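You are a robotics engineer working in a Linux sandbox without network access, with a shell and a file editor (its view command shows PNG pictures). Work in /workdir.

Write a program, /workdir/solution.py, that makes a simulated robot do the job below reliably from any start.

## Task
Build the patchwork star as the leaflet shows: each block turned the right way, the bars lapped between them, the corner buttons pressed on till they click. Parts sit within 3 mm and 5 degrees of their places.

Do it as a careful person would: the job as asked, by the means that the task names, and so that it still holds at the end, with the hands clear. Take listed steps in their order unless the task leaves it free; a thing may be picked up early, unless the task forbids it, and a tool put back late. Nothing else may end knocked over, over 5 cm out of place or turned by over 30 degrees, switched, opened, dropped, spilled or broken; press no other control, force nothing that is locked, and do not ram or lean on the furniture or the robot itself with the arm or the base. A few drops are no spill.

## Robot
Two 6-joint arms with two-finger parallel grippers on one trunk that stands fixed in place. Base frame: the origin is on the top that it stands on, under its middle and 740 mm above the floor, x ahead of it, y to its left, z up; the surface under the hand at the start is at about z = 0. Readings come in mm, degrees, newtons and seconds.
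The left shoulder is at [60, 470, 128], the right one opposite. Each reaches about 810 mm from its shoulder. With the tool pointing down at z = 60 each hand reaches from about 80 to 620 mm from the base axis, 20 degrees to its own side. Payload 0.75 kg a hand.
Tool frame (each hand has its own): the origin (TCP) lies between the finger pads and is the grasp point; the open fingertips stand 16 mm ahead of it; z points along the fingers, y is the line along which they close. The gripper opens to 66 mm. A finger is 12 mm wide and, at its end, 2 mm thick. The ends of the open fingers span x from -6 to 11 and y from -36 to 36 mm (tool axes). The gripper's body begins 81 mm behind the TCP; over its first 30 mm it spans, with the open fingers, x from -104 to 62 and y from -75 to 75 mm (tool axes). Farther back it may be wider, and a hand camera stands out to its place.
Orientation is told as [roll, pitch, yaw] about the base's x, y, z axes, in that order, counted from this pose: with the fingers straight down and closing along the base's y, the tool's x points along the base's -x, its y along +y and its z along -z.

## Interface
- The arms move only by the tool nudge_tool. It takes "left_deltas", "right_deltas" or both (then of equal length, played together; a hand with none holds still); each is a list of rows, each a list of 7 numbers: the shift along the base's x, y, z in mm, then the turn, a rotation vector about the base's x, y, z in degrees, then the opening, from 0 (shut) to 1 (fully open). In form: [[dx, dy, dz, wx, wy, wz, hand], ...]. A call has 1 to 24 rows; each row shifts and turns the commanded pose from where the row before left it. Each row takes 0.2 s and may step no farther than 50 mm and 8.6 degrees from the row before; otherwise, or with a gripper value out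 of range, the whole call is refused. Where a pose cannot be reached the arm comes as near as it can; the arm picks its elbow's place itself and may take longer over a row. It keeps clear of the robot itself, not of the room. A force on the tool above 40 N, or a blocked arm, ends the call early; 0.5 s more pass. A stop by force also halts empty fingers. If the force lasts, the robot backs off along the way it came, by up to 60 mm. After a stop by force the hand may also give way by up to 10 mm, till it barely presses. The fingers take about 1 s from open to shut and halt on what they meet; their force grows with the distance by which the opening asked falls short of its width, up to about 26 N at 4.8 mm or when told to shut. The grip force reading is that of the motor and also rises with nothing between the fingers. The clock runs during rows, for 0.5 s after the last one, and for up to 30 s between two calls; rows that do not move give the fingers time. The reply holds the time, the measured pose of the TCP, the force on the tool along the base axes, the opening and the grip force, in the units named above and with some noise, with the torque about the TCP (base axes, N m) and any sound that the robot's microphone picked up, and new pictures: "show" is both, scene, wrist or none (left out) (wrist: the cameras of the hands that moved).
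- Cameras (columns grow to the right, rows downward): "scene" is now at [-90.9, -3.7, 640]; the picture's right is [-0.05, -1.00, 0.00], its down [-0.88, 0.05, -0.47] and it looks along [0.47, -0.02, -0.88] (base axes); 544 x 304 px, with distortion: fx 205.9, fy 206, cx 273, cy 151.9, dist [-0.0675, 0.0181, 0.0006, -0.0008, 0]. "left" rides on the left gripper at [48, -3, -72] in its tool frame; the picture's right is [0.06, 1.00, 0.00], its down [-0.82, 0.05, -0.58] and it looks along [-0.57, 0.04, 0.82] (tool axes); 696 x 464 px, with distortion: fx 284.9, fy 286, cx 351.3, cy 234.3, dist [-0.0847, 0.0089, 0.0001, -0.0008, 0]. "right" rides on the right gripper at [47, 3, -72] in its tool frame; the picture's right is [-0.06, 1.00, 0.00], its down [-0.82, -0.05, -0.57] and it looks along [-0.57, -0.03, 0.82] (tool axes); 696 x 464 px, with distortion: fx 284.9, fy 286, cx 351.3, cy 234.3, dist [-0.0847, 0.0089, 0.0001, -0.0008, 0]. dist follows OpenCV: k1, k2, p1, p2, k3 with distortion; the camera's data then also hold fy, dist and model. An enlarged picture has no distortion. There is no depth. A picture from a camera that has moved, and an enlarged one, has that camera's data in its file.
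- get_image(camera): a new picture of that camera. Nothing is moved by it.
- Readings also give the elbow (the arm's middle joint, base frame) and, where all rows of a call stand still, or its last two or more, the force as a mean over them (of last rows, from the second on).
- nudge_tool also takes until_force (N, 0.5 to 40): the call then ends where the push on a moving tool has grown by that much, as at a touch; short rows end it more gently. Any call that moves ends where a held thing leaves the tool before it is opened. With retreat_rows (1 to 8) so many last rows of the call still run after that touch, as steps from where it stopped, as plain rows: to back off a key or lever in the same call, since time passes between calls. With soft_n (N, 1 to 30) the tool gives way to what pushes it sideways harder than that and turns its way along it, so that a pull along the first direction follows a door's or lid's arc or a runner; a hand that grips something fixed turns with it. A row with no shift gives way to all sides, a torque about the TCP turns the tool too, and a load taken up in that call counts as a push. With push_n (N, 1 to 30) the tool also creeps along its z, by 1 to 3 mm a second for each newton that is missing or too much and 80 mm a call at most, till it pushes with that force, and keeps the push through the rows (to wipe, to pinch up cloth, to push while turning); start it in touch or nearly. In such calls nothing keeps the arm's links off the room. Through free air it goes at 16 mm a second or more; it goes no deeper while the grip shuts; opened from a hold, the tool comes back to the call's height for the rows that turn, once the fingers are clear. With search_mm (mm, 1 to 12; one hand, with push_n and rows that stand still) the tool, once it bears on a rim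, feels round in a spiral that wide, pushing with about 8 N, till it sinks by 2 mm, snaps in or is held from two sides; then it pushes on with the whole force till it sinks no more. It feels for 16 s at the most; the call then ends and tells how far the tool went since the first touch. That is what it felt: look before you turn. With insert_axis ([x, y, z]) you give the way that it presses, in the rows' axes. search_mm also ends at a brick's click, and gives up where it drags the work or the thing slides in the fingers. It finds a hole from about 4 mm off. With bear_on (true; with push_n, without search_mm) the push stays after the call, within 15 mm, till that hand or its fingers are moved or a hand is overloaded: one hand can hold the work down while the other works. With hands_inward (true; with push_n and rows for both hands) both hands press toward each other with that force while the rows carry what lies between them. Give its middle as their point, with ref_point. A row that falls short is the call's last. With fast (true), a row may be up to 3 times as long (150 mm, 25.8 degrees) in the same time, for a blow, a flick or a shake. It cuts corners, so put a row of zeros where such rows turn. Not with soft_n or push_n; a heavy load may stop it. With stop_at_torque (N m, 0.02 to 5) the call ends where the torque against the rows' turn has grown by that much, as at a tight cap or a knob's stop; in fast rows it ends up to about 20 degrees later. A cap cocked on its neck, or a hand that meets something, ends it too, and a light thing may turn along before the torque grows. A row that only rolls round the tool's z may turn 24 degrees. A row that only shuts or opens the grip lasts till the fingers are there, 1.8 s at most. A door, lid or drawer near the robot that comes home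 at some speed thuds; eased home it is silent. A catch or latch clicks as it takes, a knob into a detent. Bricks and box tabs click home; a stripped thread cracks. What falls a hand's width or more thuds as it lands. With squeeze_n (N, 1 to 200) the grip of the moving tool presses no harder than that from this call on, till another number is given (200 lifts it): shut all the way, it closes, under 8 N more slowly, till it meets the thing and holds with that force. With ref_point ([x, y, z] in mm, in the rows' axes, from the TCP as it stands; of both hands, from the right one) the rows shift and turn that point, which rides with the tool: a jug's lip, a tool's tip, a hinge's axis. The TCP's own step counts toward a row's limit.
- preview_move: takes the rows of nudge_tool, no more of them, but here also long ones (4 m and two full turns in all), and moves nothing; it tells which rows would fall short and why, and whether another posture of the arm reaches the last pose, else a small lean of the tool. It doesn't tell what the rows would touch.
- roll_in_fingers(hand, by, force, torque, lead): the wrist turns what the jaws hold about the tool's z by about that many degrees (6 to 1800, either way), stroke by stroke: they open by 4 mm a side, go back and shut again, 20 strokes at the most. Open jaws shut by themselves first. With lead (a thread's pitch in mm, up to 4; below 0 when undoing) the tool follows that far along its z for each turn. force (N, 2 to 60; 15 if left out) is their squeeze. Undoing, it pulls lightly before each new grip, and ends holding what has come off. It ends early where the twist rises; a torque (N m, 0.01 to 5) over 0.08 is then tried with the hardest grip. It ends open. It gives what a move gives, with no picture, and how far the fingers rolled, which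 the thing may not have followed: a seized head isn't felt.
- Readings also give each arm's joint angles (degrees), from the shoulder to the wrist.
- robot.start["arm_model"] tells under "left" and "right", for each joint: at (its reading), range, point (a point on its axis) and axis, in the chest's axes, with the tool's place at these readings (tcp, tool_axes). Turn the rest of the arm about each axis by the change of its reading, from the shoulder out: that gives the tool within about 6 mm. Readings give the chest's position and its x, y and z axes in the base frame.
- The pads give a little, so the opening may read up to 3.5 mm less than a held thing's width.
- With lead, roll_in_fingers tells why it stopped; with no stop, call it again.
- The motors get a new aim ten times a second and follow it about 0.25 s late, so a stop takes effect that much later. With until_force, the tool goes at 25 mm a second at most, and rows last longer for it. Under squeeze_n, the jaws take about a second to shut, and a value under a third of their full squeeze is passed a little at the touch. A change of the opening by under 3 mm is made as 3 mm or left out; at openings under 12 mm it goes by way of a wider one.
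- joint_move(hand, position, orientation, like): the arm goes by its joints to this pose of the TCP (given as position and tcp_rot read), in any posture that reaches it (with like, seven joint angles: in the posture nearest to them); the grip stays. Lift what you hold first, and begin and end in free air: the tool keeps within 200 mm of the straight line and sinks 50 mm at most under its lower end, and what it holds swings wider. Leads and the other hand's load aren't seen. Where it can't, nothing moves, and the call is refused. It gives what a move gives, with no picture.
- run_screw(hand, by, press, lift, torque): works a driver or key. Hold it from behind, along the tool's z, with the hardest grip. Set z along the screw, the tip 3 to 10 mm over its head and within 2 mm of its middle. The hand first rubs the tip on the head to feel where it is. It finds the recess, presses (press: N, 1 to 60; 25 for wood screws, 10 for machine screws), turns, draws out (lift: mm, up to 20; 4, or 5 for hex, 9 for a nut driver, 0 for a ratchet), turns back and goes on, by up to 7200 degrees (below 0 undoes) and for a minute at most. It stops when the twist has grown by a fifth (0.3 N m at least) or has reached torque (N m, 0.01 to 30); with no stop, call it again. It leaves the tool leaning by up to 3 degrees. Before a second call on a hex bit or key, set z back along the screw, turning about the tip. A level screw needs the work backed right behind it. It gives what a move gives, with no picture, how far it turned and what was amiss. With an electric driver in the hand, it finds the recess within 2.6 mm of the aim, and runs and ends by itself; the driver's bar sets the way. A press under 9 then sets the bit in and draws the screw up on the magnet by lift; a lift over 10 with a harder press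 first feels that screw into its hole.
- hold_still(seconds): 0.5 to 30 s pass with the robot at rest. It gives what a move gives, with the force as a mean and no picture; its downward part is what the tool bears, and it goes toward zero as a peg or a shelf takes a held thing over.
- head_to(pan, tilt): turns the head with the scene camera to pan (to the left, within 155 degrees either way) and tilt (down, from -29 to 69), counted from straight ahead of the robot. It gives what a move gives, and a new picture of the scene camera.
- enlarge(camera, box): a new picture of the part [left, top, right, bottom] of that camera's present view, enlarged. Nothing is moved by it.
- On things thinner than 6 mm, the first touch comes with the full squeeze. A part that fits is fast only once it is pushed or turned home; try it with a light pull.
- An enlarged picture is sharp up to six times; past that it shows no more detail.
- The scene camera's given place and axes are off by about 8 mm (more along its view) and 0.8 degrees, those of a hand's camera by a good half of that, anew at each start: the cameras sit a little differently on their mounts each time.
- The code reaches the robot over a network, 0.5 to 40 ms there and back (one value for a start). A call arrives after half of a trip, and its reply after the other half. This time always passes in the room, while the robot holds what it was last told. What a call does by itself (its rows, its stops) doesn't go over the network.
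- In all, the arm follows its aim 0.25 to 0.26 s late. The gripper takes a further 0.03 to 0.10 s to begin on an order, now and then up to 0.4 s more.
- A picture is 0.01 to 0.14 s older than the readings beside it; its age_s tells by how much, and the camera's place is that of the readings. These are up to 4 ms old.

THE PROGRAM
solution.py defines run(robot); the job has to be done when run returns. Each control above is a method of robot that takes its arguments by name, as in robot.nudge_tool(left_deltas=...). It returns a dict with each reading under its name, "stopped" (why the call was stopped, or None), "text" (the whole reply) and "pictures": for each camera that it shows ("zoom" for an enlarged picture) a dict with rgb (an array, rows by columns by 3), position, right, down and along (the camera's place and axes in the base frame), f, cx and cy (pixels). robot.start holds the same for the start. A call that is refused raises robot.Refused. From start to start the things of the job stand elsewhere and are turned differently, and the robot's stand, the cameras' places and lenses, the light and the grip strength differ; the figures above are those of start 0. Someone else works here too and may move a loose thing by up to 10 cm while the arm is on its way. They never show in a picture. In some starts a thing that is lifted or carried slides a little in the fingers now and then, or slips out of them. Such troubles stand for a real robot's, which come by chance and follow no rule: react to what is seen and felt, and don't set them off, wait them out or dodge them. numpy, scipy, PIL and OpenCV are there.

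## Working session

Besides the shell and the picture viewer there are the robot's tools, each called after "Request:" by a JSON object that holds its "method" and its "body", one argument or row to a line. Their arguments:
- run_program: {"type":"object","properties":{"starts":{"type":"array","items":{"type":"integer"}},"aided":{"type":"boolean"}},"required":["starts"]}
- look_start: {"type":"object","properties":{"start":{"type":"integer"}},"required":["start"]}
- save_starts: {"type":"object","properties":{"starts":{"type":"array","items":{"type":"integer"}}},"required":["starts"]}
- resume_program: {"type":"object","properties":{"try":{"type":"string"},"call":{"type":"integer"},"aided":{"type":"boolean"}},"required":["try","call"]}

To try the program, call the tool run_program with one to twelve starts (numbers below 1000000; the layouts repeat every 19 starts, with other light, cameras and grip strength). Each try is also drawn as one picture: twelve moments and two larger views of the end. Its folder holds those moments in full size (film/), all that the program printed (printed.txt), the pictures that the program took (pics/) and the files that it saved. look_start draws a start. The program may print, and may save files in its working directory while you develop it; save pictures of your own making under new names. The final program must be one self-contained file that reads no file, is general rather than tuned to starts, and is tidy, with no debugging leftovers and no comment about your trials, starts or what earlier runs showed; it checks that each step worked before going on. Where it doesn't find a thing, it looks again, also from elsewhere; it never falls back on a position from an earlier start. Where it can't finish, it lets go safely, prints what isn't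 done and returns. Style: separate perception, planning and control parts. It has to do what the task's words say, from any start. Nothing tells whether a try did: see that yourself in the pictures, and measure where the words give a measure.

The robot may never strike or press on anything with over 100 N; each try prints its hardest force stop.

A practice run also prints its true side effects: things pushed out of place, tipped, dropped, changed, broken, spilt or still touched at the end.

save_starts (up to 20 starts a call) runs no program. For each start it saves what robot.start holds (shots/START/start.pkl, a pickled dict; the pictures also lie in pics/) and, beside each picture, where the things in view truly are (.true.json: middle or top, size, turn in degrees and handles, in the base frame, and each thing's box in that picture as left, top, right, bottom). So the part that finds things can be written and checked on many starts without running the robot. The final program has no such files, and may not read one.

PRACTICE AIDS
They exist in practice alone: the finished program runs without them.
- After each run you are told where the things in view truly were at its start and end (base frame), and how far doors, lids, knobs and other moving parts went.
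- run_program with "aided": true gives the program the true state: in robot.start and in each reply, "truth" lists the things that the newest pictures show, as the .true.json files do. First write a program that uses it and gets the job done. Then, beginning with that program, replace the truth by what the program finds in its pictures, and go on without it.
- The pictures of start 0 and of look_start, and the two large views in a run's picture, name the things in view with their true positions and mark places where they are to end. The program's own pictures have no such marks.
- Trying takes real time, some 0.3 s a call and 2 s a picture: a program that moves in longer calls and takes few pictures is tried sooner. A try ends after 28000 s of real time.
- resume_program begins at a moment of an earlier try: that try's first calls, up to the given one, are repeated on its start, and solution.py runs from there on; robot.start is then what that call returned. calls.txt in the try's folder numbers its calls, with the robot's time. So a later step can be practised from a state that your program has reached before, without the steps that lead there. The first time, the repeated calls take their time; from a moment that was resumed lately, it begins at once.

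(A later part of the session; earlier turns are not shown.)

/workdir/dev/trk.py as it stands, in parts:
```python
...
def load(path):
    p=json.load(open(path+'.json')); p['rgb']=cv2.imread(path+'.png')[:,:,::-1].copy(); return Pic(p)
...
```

```bash
cd /workdir && cat dev/rec.py dev/x2.py dev/e4.py dev/mont.py
```

```text
import pickle, time
class Rec:
    """development wrapper: logs every call"""
    def __init__(s,robot):
        s.robot=robot; s.start=robot.start; s.Refused=robot.Refused; s.t0=time.time(); s.tag=None
        s.log=[('start',{},s.strip(robot.start),None)]; s.extra=lambda:{}
    def strip(s,r):
        o={k:v for k,v in r.items() if k!='pictures'}
        o['pictures']={c:{k:(v if k!='rgb' else cv2.imencode('.png',v)[1]) for k,v in p.items()} for c,p in r.get('pictures',{}).items()}
        return o
    def __getattr__(s,name):
        def f(**kw):
            r=getattr(s.robot,name)(**kw)
            s.log.append((name,kw,s.strip(r),dict(tag=s.tag,t=time.time()-s.t0,**s.extra())))
            return r
        return f
    def save(s): pickle.dump(s.log,open('log.pkl','wb')); print('real time',round(time.time()-s.t0))
np.set_printoptions(suppress=True,precision=2,linewidth=200)
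OFF={0:{'left':[0.96,-0.3,0.76,-1.42,-2.33,3.72],'right':[-0.27,0.75,-0.81,-0.55,1.54,-2.15]}}
class A:
    def __init__(s,rb,h,off=np.zeros(6)):
        s.rb=rb;s.h=h;s.K=Kinematics(rb.start,h); s.q=s.K.read(rb.start,h); s.off=np.array(off); s.grip=1.; s.r=rb.start
        s.qc=s.K.solve(pose(rb.start[h+'_position'],FINGERS_DOWN))
    def send(s,qs,show='none',**kw):
        T=[s.K.forward(q) for q in [s.qc]+list(qs)]
        rows=[[*map(float,b[:3,3]-a[:3,3]),*map(float,rotation_vector(b[:3,:3]@a[:3,:3].T)),s.grip] for a,b in zip(T,T[1:])]
        s.qc=np.array(qs[-1]); s.rb.extra=lambda:dict(qc=np.array(qs),h=s.h)
        while rows:
            part,rows=rows[:24],rows[24:]
            s.r=r=s.rb.nudge_tool(**{s.h+'_deltas':part},show=show if not rows else 'none',**kw); s.q=s.K.read(r,s.h)
            if r['stopped'] or 'out of reach' in r['text']:
                print(len(s.rb.log)-1,r['stopped'],[l for l in r['text'].split('\n') if 'reach' in l]); s.qc=s.q.copy(); return r
        return r
    def to(s,q,joint=False,**kw):
        for n in range(1,80):
            fr=np.arange(1,n+1)/n; qs=[s.qc+(q-s.qc)*f for f in fr] if joint else s.K.route(s.qc,q,fr); T=[s.K.forward(q) for q in [s.qc]+qs]
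            if all(np.linalg.norm(b[:3,3]-a[:3,3])<35 and np.linalg.norm(rotation_vector(b[:3,:3]@a[:3,:3].T))<8.4 for a,b in zip(T,T[1:])): break
        return s.send(qs,**kw)
    def go(s,T,n=0,show='none',joint=False):
        q=s.K.solve(T); assert s.K.margin(q)>0,(s.h,T,q); q=q-s.off
        s.to(q,joint=joint,show=show if n==0 else 'none')
        for i in range(n): s.to(s.qc+(q-s.q),show=show if i==n-1 else 'none')
    def hand(s,g,show='none'): s.grip=g; s.send([s.qc]*3,show=show)
def friction(rb):
    a=A(rb,'left'); b=A(rb,'right'); b.go(tool_pose((250,-380,220),0,0))
    a.go(tool_pose((380,0,120),90,25)); W=np.array([.22,1.1,.7,.25,.4,.25])
    rb.tag='hold'
    for i in range(8): a.send([a.qc])
    c=a.qc.copy()
    rb.tag='ramp'
    for sg in (1,-1):
        a.send([a.qc+sg*3*W])
        for i in range(30): a.send([a.qc+sg*np.array([.025,.03,.04,.05,.05,.05])])
    rb.tag='dither'
    rng=np.random.default_rng(1)
    for mode in range(3):
        for i in range(14):
            c=c+rng.uniform(-1,1,6)*(.15 if i%2 else .05)
            if mode==0: amp=[1.4,-1.3,1.2,-1.1,1.0,-.9,.8,-.6,0]
            if mode==1: amp=[2,-1.8,1.6,-1.4,1.2,-1,.8,-.5,0]
            if mode==2: amp=[1.3,1.3,-1.15,-1.15,1,1,-.85,-.85,0]
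            a.send([c+k*W for k in amp])
    rb.tag='pulse'
    for rep in range(2):
      for k in (.8,1,1.2,1.4,1.7,2,2.5):
        for sg in (1,1,-1,-1):
            c=a.q+np.array([0,-.2,-.5,0,.2,0])
            a.send([c+sg*k*W]*(rep+1)+[c])
def zoom(rb,h,size,c=(351,225)):
    rb.enlarge(camera=h,box=[c[0]-size*1.5/2,c[1]-size/2,c[0]+size*1.5/2,c[1]+size/2])
def inspect(rb,a,b,hold,part_to_tool,sizes):
    pc=rb.start['pictures'][b.h]; M=inverse(b.K.forward(b.K.read(rb.start,b.h)))@pose(pc['position'],nearest_rotation(np.c_[pc['right'],pc['down'],pc['along']]))
    sg=1 if a.h=='left' else -1; best=None
    for roll in range(0,360,15):
      for el in (-20,-10,0,10):
        for az in (-55,-70,-90):
            d=rotation((0,0,sg*az))@rotation((0,-el,0))@[1,0,0]; x=rotation(d*roll)@np.cross(UP,d); x/=np.linalg.norm(x)
            P=pose((330,sg*40,300),np.c_[x,np.cross(-d,x),-d]); T=P@part_to_tool; m=a.K.margin(a.K.solve(T))
            if m<3: continue
            views=[]
            for side in (0,25):
                al=rotation((0,0,sg*side))@-d; o=[]
                for r2 in range(0,360,20):
                    x2=rotation(al*r2)@np.cross(UP,al); x2/=np.linalg.norm(x2)
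                    Tb=pose(P[:3,3]-al*150,np.c_[x2,np.cross(al,x2),al])@inverse(M); q=b.K.solve(Tb); o.append((min(b.K.margin(q),15)-(0 if q is None else abs(q[5])/40),r2,Tb))
                views.append(max(o,key=lambda v:v[0]))
            sc=min(m,*[v[0] for v in views])
            if best is None or sc>best[0]: best=(sc,T,views)
    print('inspect',best[0])
    a.go(best[1],n=1,joint=True)
    for v in best[2]:
        b.go(v[2],n=1,show='wrist',joint=True)
        for s in sizes: zoom(rb,b.h,s)
    b.go(tool_pose((250,-sg*380,220),0,0),joint=True)
def trip(rb,a,b,name,p,yaw,lean,op,sizes,dx=0):
    rb.tag=name; T=tool_pose(p,yaw,lean); a.grip=op
    a.go(shifted(T,(0,0,120))); a.go(shifted(T,(0,0,25)),n=1,show='wrist'); a.go(T,n=2); a.hand(0); a.go(shifted(T,(0,0,40)),show='wrist'); zoom(rb,a.h,232); a.go(shifted(T,(0,0,140)))
    inspect(rb,a,b,None,tool_pose((dx,0,p[2]),0,lean),sizes)
    a.go(shifted(T,(0,0,140)),joint=True); a.go(shifted(T,(0,0,20)),n=1); a.go(shifted(T,(0,0,1)),n=1); a.hand(op); a.go(shifted(T,(0,0,140)))
def run(robot):
    rb=Rec(robot)
    try:
        if abs(robot.start['left_position'][0]-338.6)>.3: friction(rb)
        else:
            a=A(rb,'left',OFF[0]['left']); b=A(rb,'right',OFF[0]['right']); b.go(tool_pose((250,-380,220),0,0))
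            trip(rb,a,b,'block',(370,194,23),74,25,1,(180,))
            trip(rb,a,b,'button',(191.5,-33,20),90,25,.7,(80,)); a.go(tool_pose((250,380,220),0,0))
            trip(rb,b,a,'light',(319-75,-166,31),0,0,.5,(232,),dx=30)
            trip(rb,b,a,'dark',(338-75,-423,31),0,0,.5,(232,),dx=30)
    finally: rb.save()
import pickle,sys,cv2,numpy as np
def mont(ims,cols,sc=1):
    h=max(i.shape[0] for i in ims);w=max(i.shape[1] for i in ims)
    ims=[cv2.copyMakeBorder(i,0,h-i.shape[0],0,w-i.shape[1],0) for i in ims]
    while len(ims)%cols: ims.append(ims[0]*0)
    o=np.vstack([np.hstack(ims[i:i+cols]) for i in range(0,len(ims),cols)])
    return cv2.resize(o,None,fx=sc,fy=sc,interpolation=cv2.INTER_AREA)
if __name__=='__main__':
    L=pickle.load(open(sys.argv[1]+'/log.pkl','rb'))
    if len(sys.argv)==2:
        print([(k,l[3] and l[3]['tag'],*l[2]['pictures']) for k,l in enumerate(L) if l[2]['pictures']])
    else:
        ims=[]
        for k in map(int,sys.argv[4:]):
            for c,p in L[k][2]['pictures'].items():
                im=cv2.imdecode(p['rgb'],1)[:,:,::-1].copy(); cv2.putText(im,f'{k} {c}',(5,22),0,.7,(255,0,255),2); ims.append(im)
        cv2.imwrite('tmp/a.png',mont(ims,int(sys.argv[2]),float(sys.argv[3])))
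```

```bash
cd /workdir && cat dev/trk.py && cat tmp/fit3.py && cat dev/plot.py
```

```text
import numpy as np, cv2, json
from scipy.spatial.transform import Rotation as Rot
from scipy.optimize import least_squares
def T_(R=None,p=(0,0,0)):
    T=np.eye(4)
    if R is not None: T[:3,:3]=R
    T[:3,3]=p; return T
def inv(T): return T_(T[:3,:3].T,-T[:3,:3].T@T[:3,3])
def ap(T,P): return P@T[:3,:3].T+T[:3,3]
def rv(v): return Rot.from_rotvec(np.asarray(v,float),degrees=True).as_matrix()
def ex(x): return T_(rv(x[3:]),x[:3])
def lg(T): return np.r_[T[:3,3],Rot.from_matrix(T[:3,:3]).as_rotvec(degrees=True)]
class Pic:
    def __init__(s,p):
        s.rgb=p['rgb']; s.h,s.w=s.rgb.shape[:2]; s.f=np.array([p['f'],p.get('fy',p['f'])]); s.c=np.array([p['cx'],p['cy']])
        s.dist=np.array(p.get('dist',np.zeros(5)),float)
        U,_,V=np.linalg.svd(np.c_[p['right'],p['down'],p['along']]); s.T=T_(U@V,p['position'])
        s.L=np.log(cv2.GaussianBlur(s.rgb.astype(np.float32),(0,0),0.6)+12)
        m=(s.rgb.max(2)<62).astype(np.uint8); m=cv2.morphologyEx(m,cv2.MORPH_OPEN,np.ones((9,9)))
        s.mask=cv2.dilate(m,np.ones((9,9)))
    def proj(s,P):
        z=np.maximum(P[:,2],1e-3); x,y=P[:,0]/z,P[:,1]/z; r2=np.minimum(x*x+y*y,4); k1,k2,p1,p2,k3=s.dist
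        g=1+r2*(k1+r2*(k2+r2*k3))
        return np.c_[x*g+2*p1*x*y+p2*(r2+2*x*x),y*g+p1*(r2+2*y*y)+2*p2*x*y]*s.f+s.c
    def ray(s,uv):
        K=np.array([[s.f[0],0,s.c[0]],[0,s.f[1],s.c[1]],[0,0,1]])
        n=cv2.undistortPointsIter(np.array(uv,float).reshape(-1,1,2),K,s.dist,None,None,(3,30,1e-6)).reshape(-1,2)
        return np.c_[n,np.ones(len(n))]
def load(path):
    p=json.load(open(path+'.json')); p['rgb']=cv2.imread(path+'.png')[:,:,::-1].copy(); return Pic(p)
class Shape:
    def __init__(s,boxes,cyls=(),step=2.5,keep=None,counts=None):
        s.boxes=np.array(boxes,float).reshape(-1,2,3); s.cyls=np.array(cyls,float).reshape(-1,5)
        P=[];T=[];s.counts=[];k=0
        for lo,hi in s.boxes:
            for a in range(3):
                n=counts[k] if counts else max(1,int((hi[a]-lo[a])/step)); k+=1; s.counts.append(n)
                b,c=(a+1)%3,(a+2)%3
                for u in (lo[b],hi[b]):
                    for v in (lo[c],hi[c]):
                        p=np.zeros((n,3)); p[:,a]=lo[a]+(np.arange(n)+.5)/n*(hi[a]-lo[a]); p[:,b]=u;p[:,c]=v
                        P.append(p);T.append(np.tile(np.eye(3)[a],(n,1)))
        P=np.vstack(P+[np.zeros((0,3))]);T=np.vstack(T+[np.zeros((0,3))])
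        if keep is None:
            b,c=np.roll(T,1,1),np.roll(T,2,1)
            n=sum(s.inside(P+.05*(i*b+j*c)).astype(int) for i in(-1,1) for j in(-1,1)); keep=(n%2==1)
        s.keep=keep; s.P=P[keep];s.Tn=T[keep]
    def inside(s,P): return ((P[:,None]>s.boxes[:,0])&(P[:,None]<s.boxes[:,1])).all(2).any(1)
    def samples(s,eye):
        P=[s.P];T=[s.Tn]
        for x,y,r,z0,z1 in s.cyls:
            a=np.arange(12)*np.pi/6; e=np.c_[np.cos(a),np.sin(a),0*a]
            for z in(z0,z1): P.append(e*r+[x,y,z]);T.append(np.c_[-e[:,1],e[:,0],0*a])
            d=eye[:2]-[x,y]; a0=np.arctan2(d[1],d[0]); da=np.arccos(min(1,r/np.linalg.norm(d)))
            for a in(a0-da,a0+da):
                zs=z0+(np.arange(6)+.5)/6*(z1-z0); P.append(np.c_[0*zs+x+r*np.cos(a),0*zs+y+r*np.sin(a),zs]);T.append(np.tile([0,0,1.],(6,1)))
        return np.vstack(P),np.vstack(T)
    def hides(s,eye,P,eps=.1):
        d=P-eye; d=np.where(abs(d)<1e-9,1e-9,d); out=np.zeros(len(P),bool)
        for lo,hi in s.boxes:
            a=(lo+eps-eye)/d;b=(hi-eps-eye)/d; t0=np.minimum(a,b).max(1);t1=np.maximum(a,b).min(1)
            out|=(t0<t1)&(t0<1)&(t1>0)
        for x,y,r,z0,z1 in s.cyls:
            o=eye[:2]-[x,y];A=(d[:,:2]**2).sum(1);B=d[:,:2]@o;D=B*B-A*(o@o-(r-eps)**2);q=np.sqrt(np.maximum(D,0))
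            a=(z0+eps-eye[2])/d[:,2];b=(z1-eps-eye[2])/d[:,2]
            t0=np.maximum((-B-q)/A,np.minimum(a,b));t1=np.minimum((-B+q)/A,np.maximum(a,b))
            out|=(D>0)&(t0<t1)&(t0<1)&(t1>0)
        return out
def visible(pic,shape,T,others=()):
    eye=inv(T)[:3,3]; P,Tn=shape.samples(eye); Pc=ap(T,P); uv=pic.proj(Pc)
    ok=(Pc[:,2]>10)&(uv>3).all(1)&(uv<[pic.w-4,pic.h-4]).all(1)&~shape.hides(eye,P)
    for sh,To in others: Ti=inv(To); ok&=~sh.hides(Ti[:3,3],ap(Ti,Pc))
    i=np.where(ok)[0]; i=i[pic.mask[uv[i,1].astype(int),uv[i,0].astype(int)]==0]
    t=pic.proj(ap(T,P[i]+.1*Tn[i]))-uv[i]; t/=np.linalg.norm(t,axis=1)[:,None]+1e-12
    return i,P[i],uv[i],np.c_[-t[:,1],t[:,0]]
def profiles(pic,uv,n,R,st=.5):
    d=np.arange(-R-1,R+1.01,st); t=np.c_[n[:,1],-n[:,0]]; S=0
    for o in(-1.5,0,1.5):
        X=(uv+o*t)[:,None]+d[None,:,None]*n[:,None]
        S=S+cv2.remap(pic.L,X[...,0].astype(np.float32),X[...,1].astype(np.float32),cv2.INTER_LINEAR,borderMode=cv2.BORDER_REPLICATE)/3
    k=int(round(.5/st)) or 1
    G=S[:,2*k:]-S[:,:-2*k]; lum=G.mean(2); ch=G-lum[...,None]
    return d[k:-k],np.sqrt(lum**2+6*(ch**2).sum(2))
def peaks(d,E,thr=.025):
    a,b,c=E[:,:-2],E[:,1:-1],E[:,2:]; is_=(b>a)&(b>=c)&(b>thr)
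    pos=d[1:-1]+(d[1]-d[0])*.5*(a-c)/np.minimum(a-2*b+c,-1e-9)
    return np.where(is_,pos,0),np.where(is_,np.minimum(b/.12,1),0)
def track(pic,shape,T,others=(),R=20,prior=(10,10,10,3,3,3)):
    for R,sigs in ((R,np.geomspace(R/2,2,7)),(6,(2.5,1.5,1,1)),(3,(1,.7,.7))):
        i,P,uv,n=visible(pic,shape,T,others); pos,w=peaks(*profiles(pic,uv,n,R))
        Pc=ap(T,P); c=Pc.mean(0); C=T_(None,c)
        Jm=np.stack([((pic.proj(ap(C@ex(np.eye(6)[k]*.01)@inv(C),Pc))-uv)*n).sum(1)/.01 for k in range(6)],1)
        x=np.zeros(6)
        for sg in sigs:
            for _ in range(3):
                pr=Jm@x; W=w*np.exp(-.5*((pos-pr[:,None])/sg)**2); s=W.sum(1); tg=(W*pos).sum(1)/(s+1e-12); ww=s/(s+.2)
                x=np.linalg.solve((Jm.T*ww)@Jm+np.diag(sg**2/np.array(prior,float)**2),(Jm.T*ww)@tg)
        T=C@ex(x)@inv(C)@T
    return T,dict(i=i,uv=uv,n=n,tg=tg,w=ww,res=tg-Jm@x)
def draw(pic,infos,sc=2):
    im=cv2.resize(pic.rgb[:,:,::-1],None,fx=sc,fy=sc,interpolation=cv2.INTER_CUBIC)
    for f in infos:
        for u,n,r,t,w in zip(f['uv'],f['n'],f['res'],f['tg'],f['w']):
            p=((u+n*(t-r)+.5)*sc-.5)*16
            cv2.circle(im,(int(p[0]),int(p[1])),14,(255,0,0) if w>.4 else (0,0,255),-1,cv2.LINE_AA,4)
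    return im
def board_shape(g,**kw):
    P,t=g['P'],g['t']; b=[[(-g['B'],-g['B'],0),(g['B'],g['B'],t)]]
    for i in(-1,0,1):
        for j in(-1,0,1): b.append([(i*P-g['s'],j*P-g['s'],t),(i*P+g['s'],j*P+g['s'],t+g['hs'])])
    y=1.5*P;w=g['w']; b.append([(-g['L'],y-w,t),(g['L'],y+w,t+g['hn'])])
    for i in(-1,0,1): b.append([(i*P-g['m'],y-w,t+g['hn']),(i*P+g['m'],y+w,t+g['hb'])])
    c=[]
    for i in(-1,1):
        for j in(-1,1):
            c.append((i*1.5*P,j*.5*P,g['r'],t,t+g['hp'])); c.append((i*1.5*P,j*1.5*P,g['r2'],t+(g['hn'] if j>0 else 0),g['H']))
    return Shape(b,c,**kw)
G0=dict(P=71,t=8,B=122,s=10,hs=9,w=8,L=114.5,hn=14,m=27,hb=28,r=3,r2=3,hp=12,H=49)
def logpic(entry,cam):
    p=dict(entry[2]['pictures'][cam]); p['rgb']=cv2.imdecode(p['rgb'],1); return Pic(p)
import sys,time,pickle; sys.path.insert(0,'dev'); from trk import *; from kin import *
from xlib import rpy2R
np.set_printoptions(suppress=True,precision=2,linewidth=200)
V=pickle.load(open('tmp/views.pkl','rb'))
def grav(K,q):
    # gravity torque per joint from point masses at elbow, wrist, hand
    R=np.eye(3); t=np.zeros(3); A=[];P=[];M=[]
    for k in range(6):
        a=R@K.ax[k]; p=R@K.pt[k]+t; A.append(a);P.append(p)
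        r=Rot.from_rotvec(a*np.radians(q[k]-K.at[k])).as_matrix(); R=r@R; t=r@(t-p)+p
    tcp=R@K.p+t; Rt=R@K.R
    ms=[(1,.8,(P[1]+P[2])/2),(2,.7,(P[2]+P[4])/2),(3,.3,P[4]),(5,.8,tcp+Rt@[-10,0,-100])]
    return np.array([sum(m*9.81e-3*np.cross(c-P[k],[0,0,-1])@A[k] for j,m,c in ms if j>=k) for k in range(6)])
for st in (0,1,7,10):
    L=pickle.load(open(f'runs/005_start{st}/log.pkl','rb'))
    for h in('left','right'):
        K=Kin(L[0][2],h); D=[]
        for s,k,hh,T,TB,sc in V:
            if s!=st or hh!=h or sc<.88: continue
            TB0=TB; r=L[k][2]; p=r['pictures'][h]; Tt=T_(rpy2R(r[h+'_tcp_rot']),r[h+'_position']); q=K.ik(Tt[:3,3],Tt[:3,:3],np.array(r[h+'_joint angles'])[J])
            U,_,W=np.linalg.svd(np.c_[p['right'],p['down'],p['along']]); Tc=T_(U@W,p['position'])
            qc=K.ik(*L[k][3]['cmd'][h],q)
            D.append((q,inv(Tt)@Tc,T,grav(K,q),qc-q,k))
        M=np.mean([lg(d[1]) for d in D],0); M=ex(M)
        for mode in ('off','all'):
            def res(x,raw=False):
                o=[]
                for q,_,T,g,dq,k in D:
                    d=x[:6].copy()
                    if mode!='off': d+=x[15:21]*g
                    if mode=='all': d+=x[21:27]*np.tanh(dq/.1)
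                    p,R=K.fk(q+d); Tc=T_(R,p)@M@ex(x[6:12]); Tb=TB0@ex([x[12],x[13],0,0,0,x[14]])
                    e=lg(inv(Tc@inv(M))@Tb@inv(T)@inv(M)); o.append(e*[1,1,1,4,4,4])
                if raw: return np.array(o)/[1,1,1,4,4,4]
                return np.r_[np.concatenate(o),x[:6]/3*.5,x[6:9]/4*.5,x[9:12]/.4*.5,x[12:15]/.3*.5,x[15:21]/1*.5,x[21:27]*.5]
            r=least_squares(res,np.zeros(27)); x=r.x
            print(st,h,mode,'rms',res(x,True).std(0),'off',x[:6],'mount',x[6:12], *(('comp',x[15:21]) if mode!='off' else ()),*(('bl',x[21:27]) if mode=='all' else ()))
print(D[0][3],D[5][3],lg(M))
import numpy as np, cv2
COL=[(0,0,220),(0,150,0),(220,0,0),(0,160,200),(200,0,200),(160,160,0),(0,0,0),(120,120,120)]
def panel(series,w=1300,h=250,title=''):
    im=np.full((h,w,3),255,np.uint8)
    ys=np.concatenate([np.asarray(s[0],float) for s in series]); lo,hi=np.nanmin(ys),np.nanmax(ys)
    if hi-lo<1e-9: hi=lo+1
    n=max(len(s[0]) for s in series)
    fy=lambda y:h-10-(y-lo)/(hi-lo)*(h-20); fx=lambda x:50+x/max(1,n-1)*(w-60)
    st=10**np.floor(np.log10((hi-lo)/3)); st*= (5 if (hi-lo)/st>25 else 2 if (hi-lo)/st>12 else 1)
    for g in np.arange(np.ceil(lo/st)*st,hi,st):
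        cv2.line(im,(50,int(fy(g))),(w,int(fy(g))),(225,225,225)); cv2.putText(im,f'{g:.3g}',(2,int(fy(g))+4),0,.4,(0,0,0))
    for g in range(0,n,max(1,10**int(np.log10(n)-.5))):
        cv2.line(im,(int(fx(g)),0),(int(fx(g)),h),(235,235,235)); cv2.putText(im,str(g),(int(fx(g)),h-2),0,.3,(0,0,0))
    for y,c,dots in series:
        pts=np.c_[fx(np.arange(len(y))),fy(np.asarray(y,float))]
        cv2.polylines(im,[(pts*16).astype(np.int32)],False,COL[c],1,cv2.LINE_AA,4)
        if dots:
            for p in pts: cv2.circle(im,tuple((p*16).astype(int)),28,COL[c],-1,cv2.LINE_AA,4)
    cv2.putText(im,title,(55,14),0,.5,(0,0,0))
    return im
```

View /workdir/start0/pics/000_scene.png

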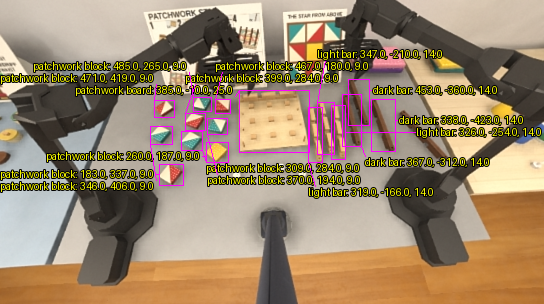

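```bash
cd /workdir && python3 dev/mont.py runs/005_start0; python3 dev/mont.py runs/007_start0; python3 - <<'E'
import pickle
L=pickle.load(open('runs/005_start0/log.pkl','rb'))
print(L[5][2]['text'])
print([k for k in L[5][2]])
E
ls shots/0 shots/0/pics; cat shots/0/pics/*scene*.true.json | head -60
```

```text
[(0, None, 'scene', 'right', 'left'), (3, 'scene', 'scene'), (4, 'leaf', 'zoom'), (5, ('view', 'left'), 'left'), (6, ('view', 'left'), 'left'), (7, ('view', 'left'), 'left'), (8, ('view', 'left'), 'left'), (9, ('view', 'left'), 'left'), (10, ('view', 'left'), 'left'), (11, ('gap', 'left'), 'left'), (12, ('gap', 'left'), 'left'), (13, ('gap', 'left'), 'left'), (14, ('gap', 'left'), 'left'), (15, ('gap', 'left'), 'left'), (16, ('gap', 'left'), 'left'), (17, ('view', 'left'), 'left'), (18, ('view', 'left'), 'left'), (19, ('view', 'left'), 'left'), (20, ('view', 'left'), 'left'), (21, ('view', 'left'), 'left'), (22, ('view', 'left'), 'left'), (23, ('view', 'left'), 'left'), (24, ('view', 'left'), 'left'), (25, ('view', 'left'), 'left'), (26, ('view', 'left'), 'left'), (27, ('view', 'left'), 'left'), (28, ('view', 'left'), 'left'), (29, ('view', 'left'), 'left'), (31, ('view', 'right'), 'right'), (32, ('view', 'right'), 'right'), (33, ('view', 'right'), 'right'), (34, ('view', 'right'), 'right'), (35, ('view', 'right'), 'right'), (36, ('view', 'right'), 'right'), (37, ('gap', 'right'), 'right'), (38, ('gap', 'right'), 'right'), (39, ('gap', 'right'), 'right'), (40, ('gap', 'right'), 'right'), (41, ('gap', 'right'), 'right'), (42, ('gap', 'right'), 'right'), (43, ('view', 'right'), 'right'), (44, ('view', 'right'), 'right'), (45, ('view', 'right'), 'right'), (46, ('view', 'right'), 'right'), (47, ('view', 'right'), 'right'), (48, ('view', 'right'), 'right'), (49, ('view',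 'right'), 'right'), (50, ('view', 'right'), 'right'), (51, ('view', 'right'), 'right'), (52, ('view', 'right'), 'right'), (53, ('view', 'right'), 'right'), (54, ('view', 'right'), 'right'), (55, ('view', 'right'), 'right')]
[(0, None, 'scene', 'right', 'left'), (4, 'block', 'left'), (9, 'block', 'left'), (10, 'block', 'zoom'), (15, 'block', 'right'), (16, 'block', 'zoom'), (18, 'block', 'right'), (19, 'block', 'zoom'), (30, 'button', 'left'), (35, 'button', 'left'), (36, 'button', 'zoom'), (41, 'button', 'right'), (42, 'button', 'zoom'), (44, 'button', 'right'), (45, 'button', 'zoom'), (57, 'light', 'right'), (62, 'light', 'right'), (63, 'light', 'zoom'), (68, 'light', 'left'), (69, 'light', 'zoom'), (71, 'light', 'left'), (72, 'light', 'zoom'), (83, 'dark', 'right'), (88, 'dark', 'right'), (89, 'dark', 'zoom'), (94, 'dark', 'left'), (95, 'dark', 'zoom'), (97, 'dark', 'left'), (98, 'dark', 'zoom')]
clock: 6.3
left_position: [342.2, 60.6, 170.5]
left_tcp_rot: [-0.1, -0.2, 0.0]
left_force: [-1.8, 3.4, -2.3]
left_moment: [-0.1, -0.02, -0.03]
left_finger_gap: 66.1
left_grasp_force: 0.1
left_joint angles: [55.4, 28.8, 0.0, 59.7, -0.1, 91.3, 55.4]
left_elbow: [172.0, 308.2, 362.0]
right_position: [251.8, -381.1, 224.8]
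right_tcp_rot: [0.3, -0.1, 0.1]
right_force: [1.1, 1.0, 0.2]
right_moment: [0.02, -0.02, -0.01]
right_finger_gap: 66.1
right_grasp_force: 0.0
right_joint angles: [24.6, -28.1, 0.0, 117.4, 0.3, 90.6, 24.5]
right_elbow: [-21.1, -507.1, 420.9]
left joints allow a turn about the tool's z of: [230.0, -120.0]
chest position: [0.2, -0.1, 127.9]
chest axes: [[1.0, 0.0, 0.0], [0.0, 1.0, 0.0], [0.0, 0.0, 1.0]]
head pan, tilt: [-3.0, 62.0]
['stopped', 'text', 'clock', 'left_position', 'left_tcp_rot', 'left_force', 'left_moment', 'left_finger_gap', 'left_grasp_force', 'left_joint angles', 'left_elbow', 'right_position', 'right_tcp_rot', 'right_force', 'right_moment', 'right_finger_gap', 'right_grasp_force', 'right_joint angles', 'right_elbow', "left joints allow a turn about the tool's z of", 'chest position', 'chest axes', 'head pan, tilt', 'truth', 'pictures']
shots/0:
pics
start.pkl

shots/0/pics:
000_left.json
000_left.png
000_left.true.json
000_right.json
000_right.png
000_right.true.json
000_scene.json
000_scene.png
000_scene.true.json
{"time_s": 0.0, "things": [{"name": "patchwork board", "centre": [385.0, -10.0, 25.0], "size": [244.0, 244.0, 49.0], "yaw": -87.0, "tilt": 0, "foot_top_z": [0.0, 49.0], "box": [239, 90, 309, 152]}, {"name": "patchwork block", "centre": [260.0, 187.0, 9.0], "size": [54.0, 54.0, 18.0], "yaw": -130.0, "tilt": 0, "foot_top_z": [0.0, 18.0], "box": [206, 142, 228, 162]}, {"name": "patchwork block", "centre": [399.0, 284.0, 9.0], "size": [54.0, 54.0, 18.0], "yaw": -114.0, "tilt": 0, "foot_top_z": [0.0, 18.0], "box": [185, 113, 205, 130]}, {"name": "patchwork block", "centre": [471.0, 419.0, 9.0], "size": [54.0, 54.0, 18.0], "yaw": 131.0, "tilt": 0, "foot_top_z": [0.0, 18.0], "box": [154, 100, 174, 117]}, {"name": "patchwork block", "centre": [183.0, 337.0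, 9.0], "size": [54.0, 54.0, 18.0], "yaw": -31.0, "tilt": 0, "foot_top_z": [0.0, 18.0], "box": [159, 164, 183, 185]}, {"name": "patchwork block", "centre": [467.0, 180.0, 9.0], "size": [54.0, 54.0, 18.0], "yaw": 177.0, "tilt": 0, "foot_top_z": [0.0, 18.0], "box": [215, 99, 230, 113]}, {"name": "patchwork block", "centre": [309.0, 284.0, 9.0], "size": [54.0, 54.0, 18.0], "yaw": -122.0, "tilt": 0, "foot_top_z": [0.0, 18.0], "box": [181, 131, 202, 150]}, {"name": "patchwork block", "centre": [370.0, 194.0, 9.0], "size": [54.0, 54.0, 18.0], "yaw": 164.0, "tilt": 0, "foot_top_z": [0.0, 18.0], "box": [207, 118, 227, 134]}, {"name": "patchwork block", "centre": [346.0, 406.0, 9.0], "size": [54.0, 54.0, 18.0], "yaw": -121.0, "tilt": 0, "foot_top_z": [0.0, 18.0], "box": [150, 126, 172, 144]}, {"name": "patchwork block", "centre": [485.0, 265.0, 9.0], "size": [54.0, 54.0, 18.0], "yaw": -19.0, "tilt": 0, "foot_top_z": [0.0, 18.0], "box": [193, 97, 211, 111]}, {"name": "light bar", "centre": [319.0, -166.0, 14.0], "size": [229.0, 16.0, 28.0], "yaw": 0.0, "tilt": 0, "foot_top_z": [0.0, 28.0], "box": [308, 107, 322, 162]}, {"name": "light bar", "centre": [347.0, -210.0, 14.0], "size": [229.0, 16.0, 28.0], "yaw": 1.0, "tilt": 0, "foot_top_z": [0.0, 28.0], "box": [317, 102, 334, 154]}, {"name": "light bar", "centre": [326.0, -254.0, 14.0], "size": [229.0, 16.0, 28.0], "yaw": -3.0, "tilt": 0, "foot_top_z": [0.0, 28.0], "box": [331, 105, 345, 159]}, {"name": "dark bar", "centre": [367.0, -312.0, 14.0], "size": [229.0, 16.0, 28.0], "yaw": -1.0, "tilt": 0, "foot_top_z": [0.0, 28.0], "box": [342, 94, 361, 146]}, {"name": "dark bar", "centre": [453.0, -360.0, 14.0], "size": [229.0, 16.0, 28.0], "yaw": 1.0, "tilt": 0, "foot_top_z": [0.0, 28.0], "box": [348, 79, 369, 125]}, {"name": "dark bar",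 "centre": [338.0, -423.0, 14.0], "size": [229.0, 16.0, 28.0], "yaw": 0.0, "tilt": 0, "foot_top_z": [0.0, 28.0], "box": [371, 99, 395, 151]}]}
```

```bash
cd /workdir && python3 dev/mont.py runs/007_start0 3 0.85 4 9 30 35 57 62 83 88 10 && cp tmp/a.png tmp/b.png && python3 dev/mont.py runs/005_start0 2 1 3 4 8 20
```

```text
(no output)
```

View /workdir/tmp/b.png

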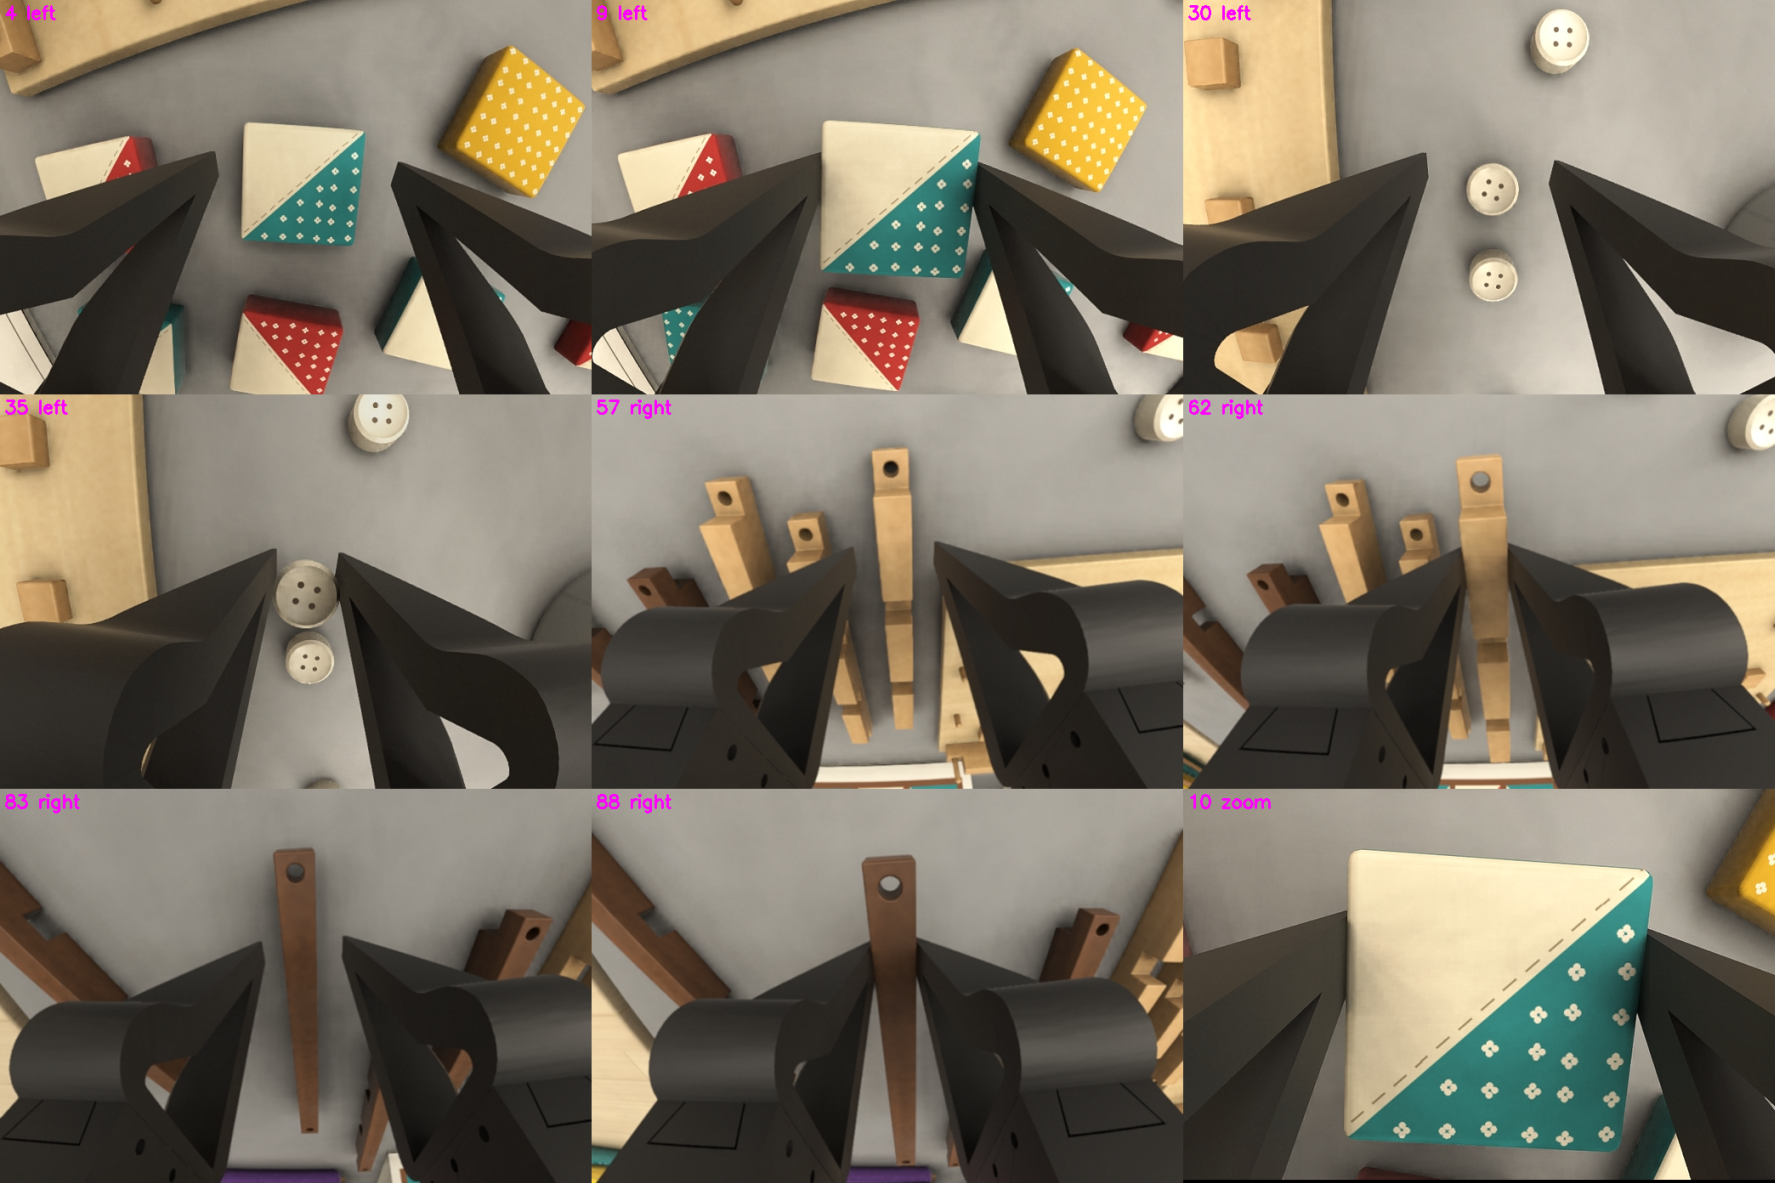

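View /workdir/tmp/a.png

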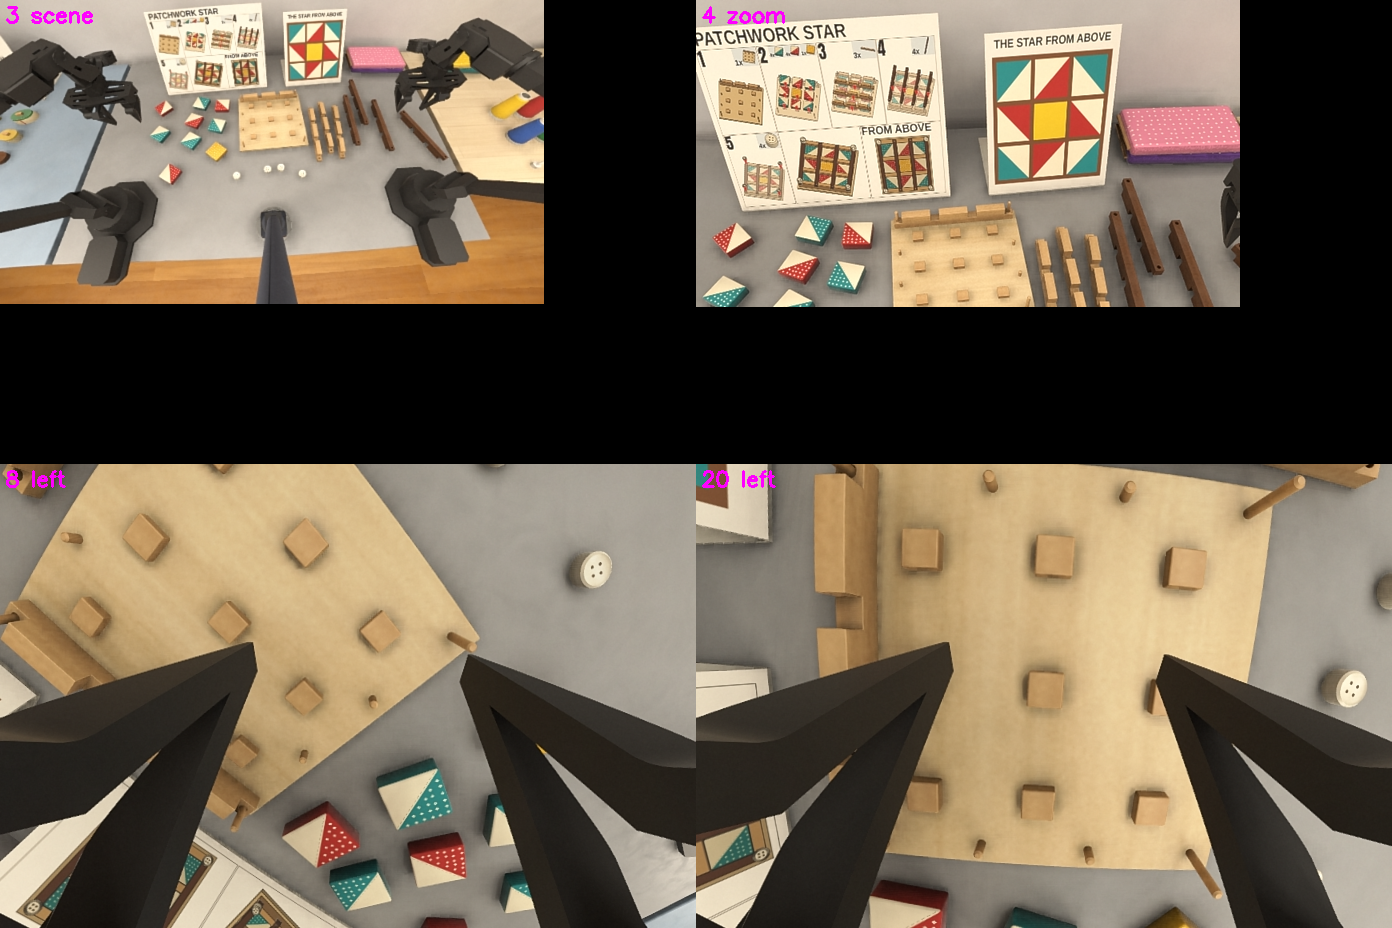

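```bash
cd /workdir && python3 dev/mont.py runs/007_start0 2 1 15 18 41 44 68 94
```

```text
(no output)
```

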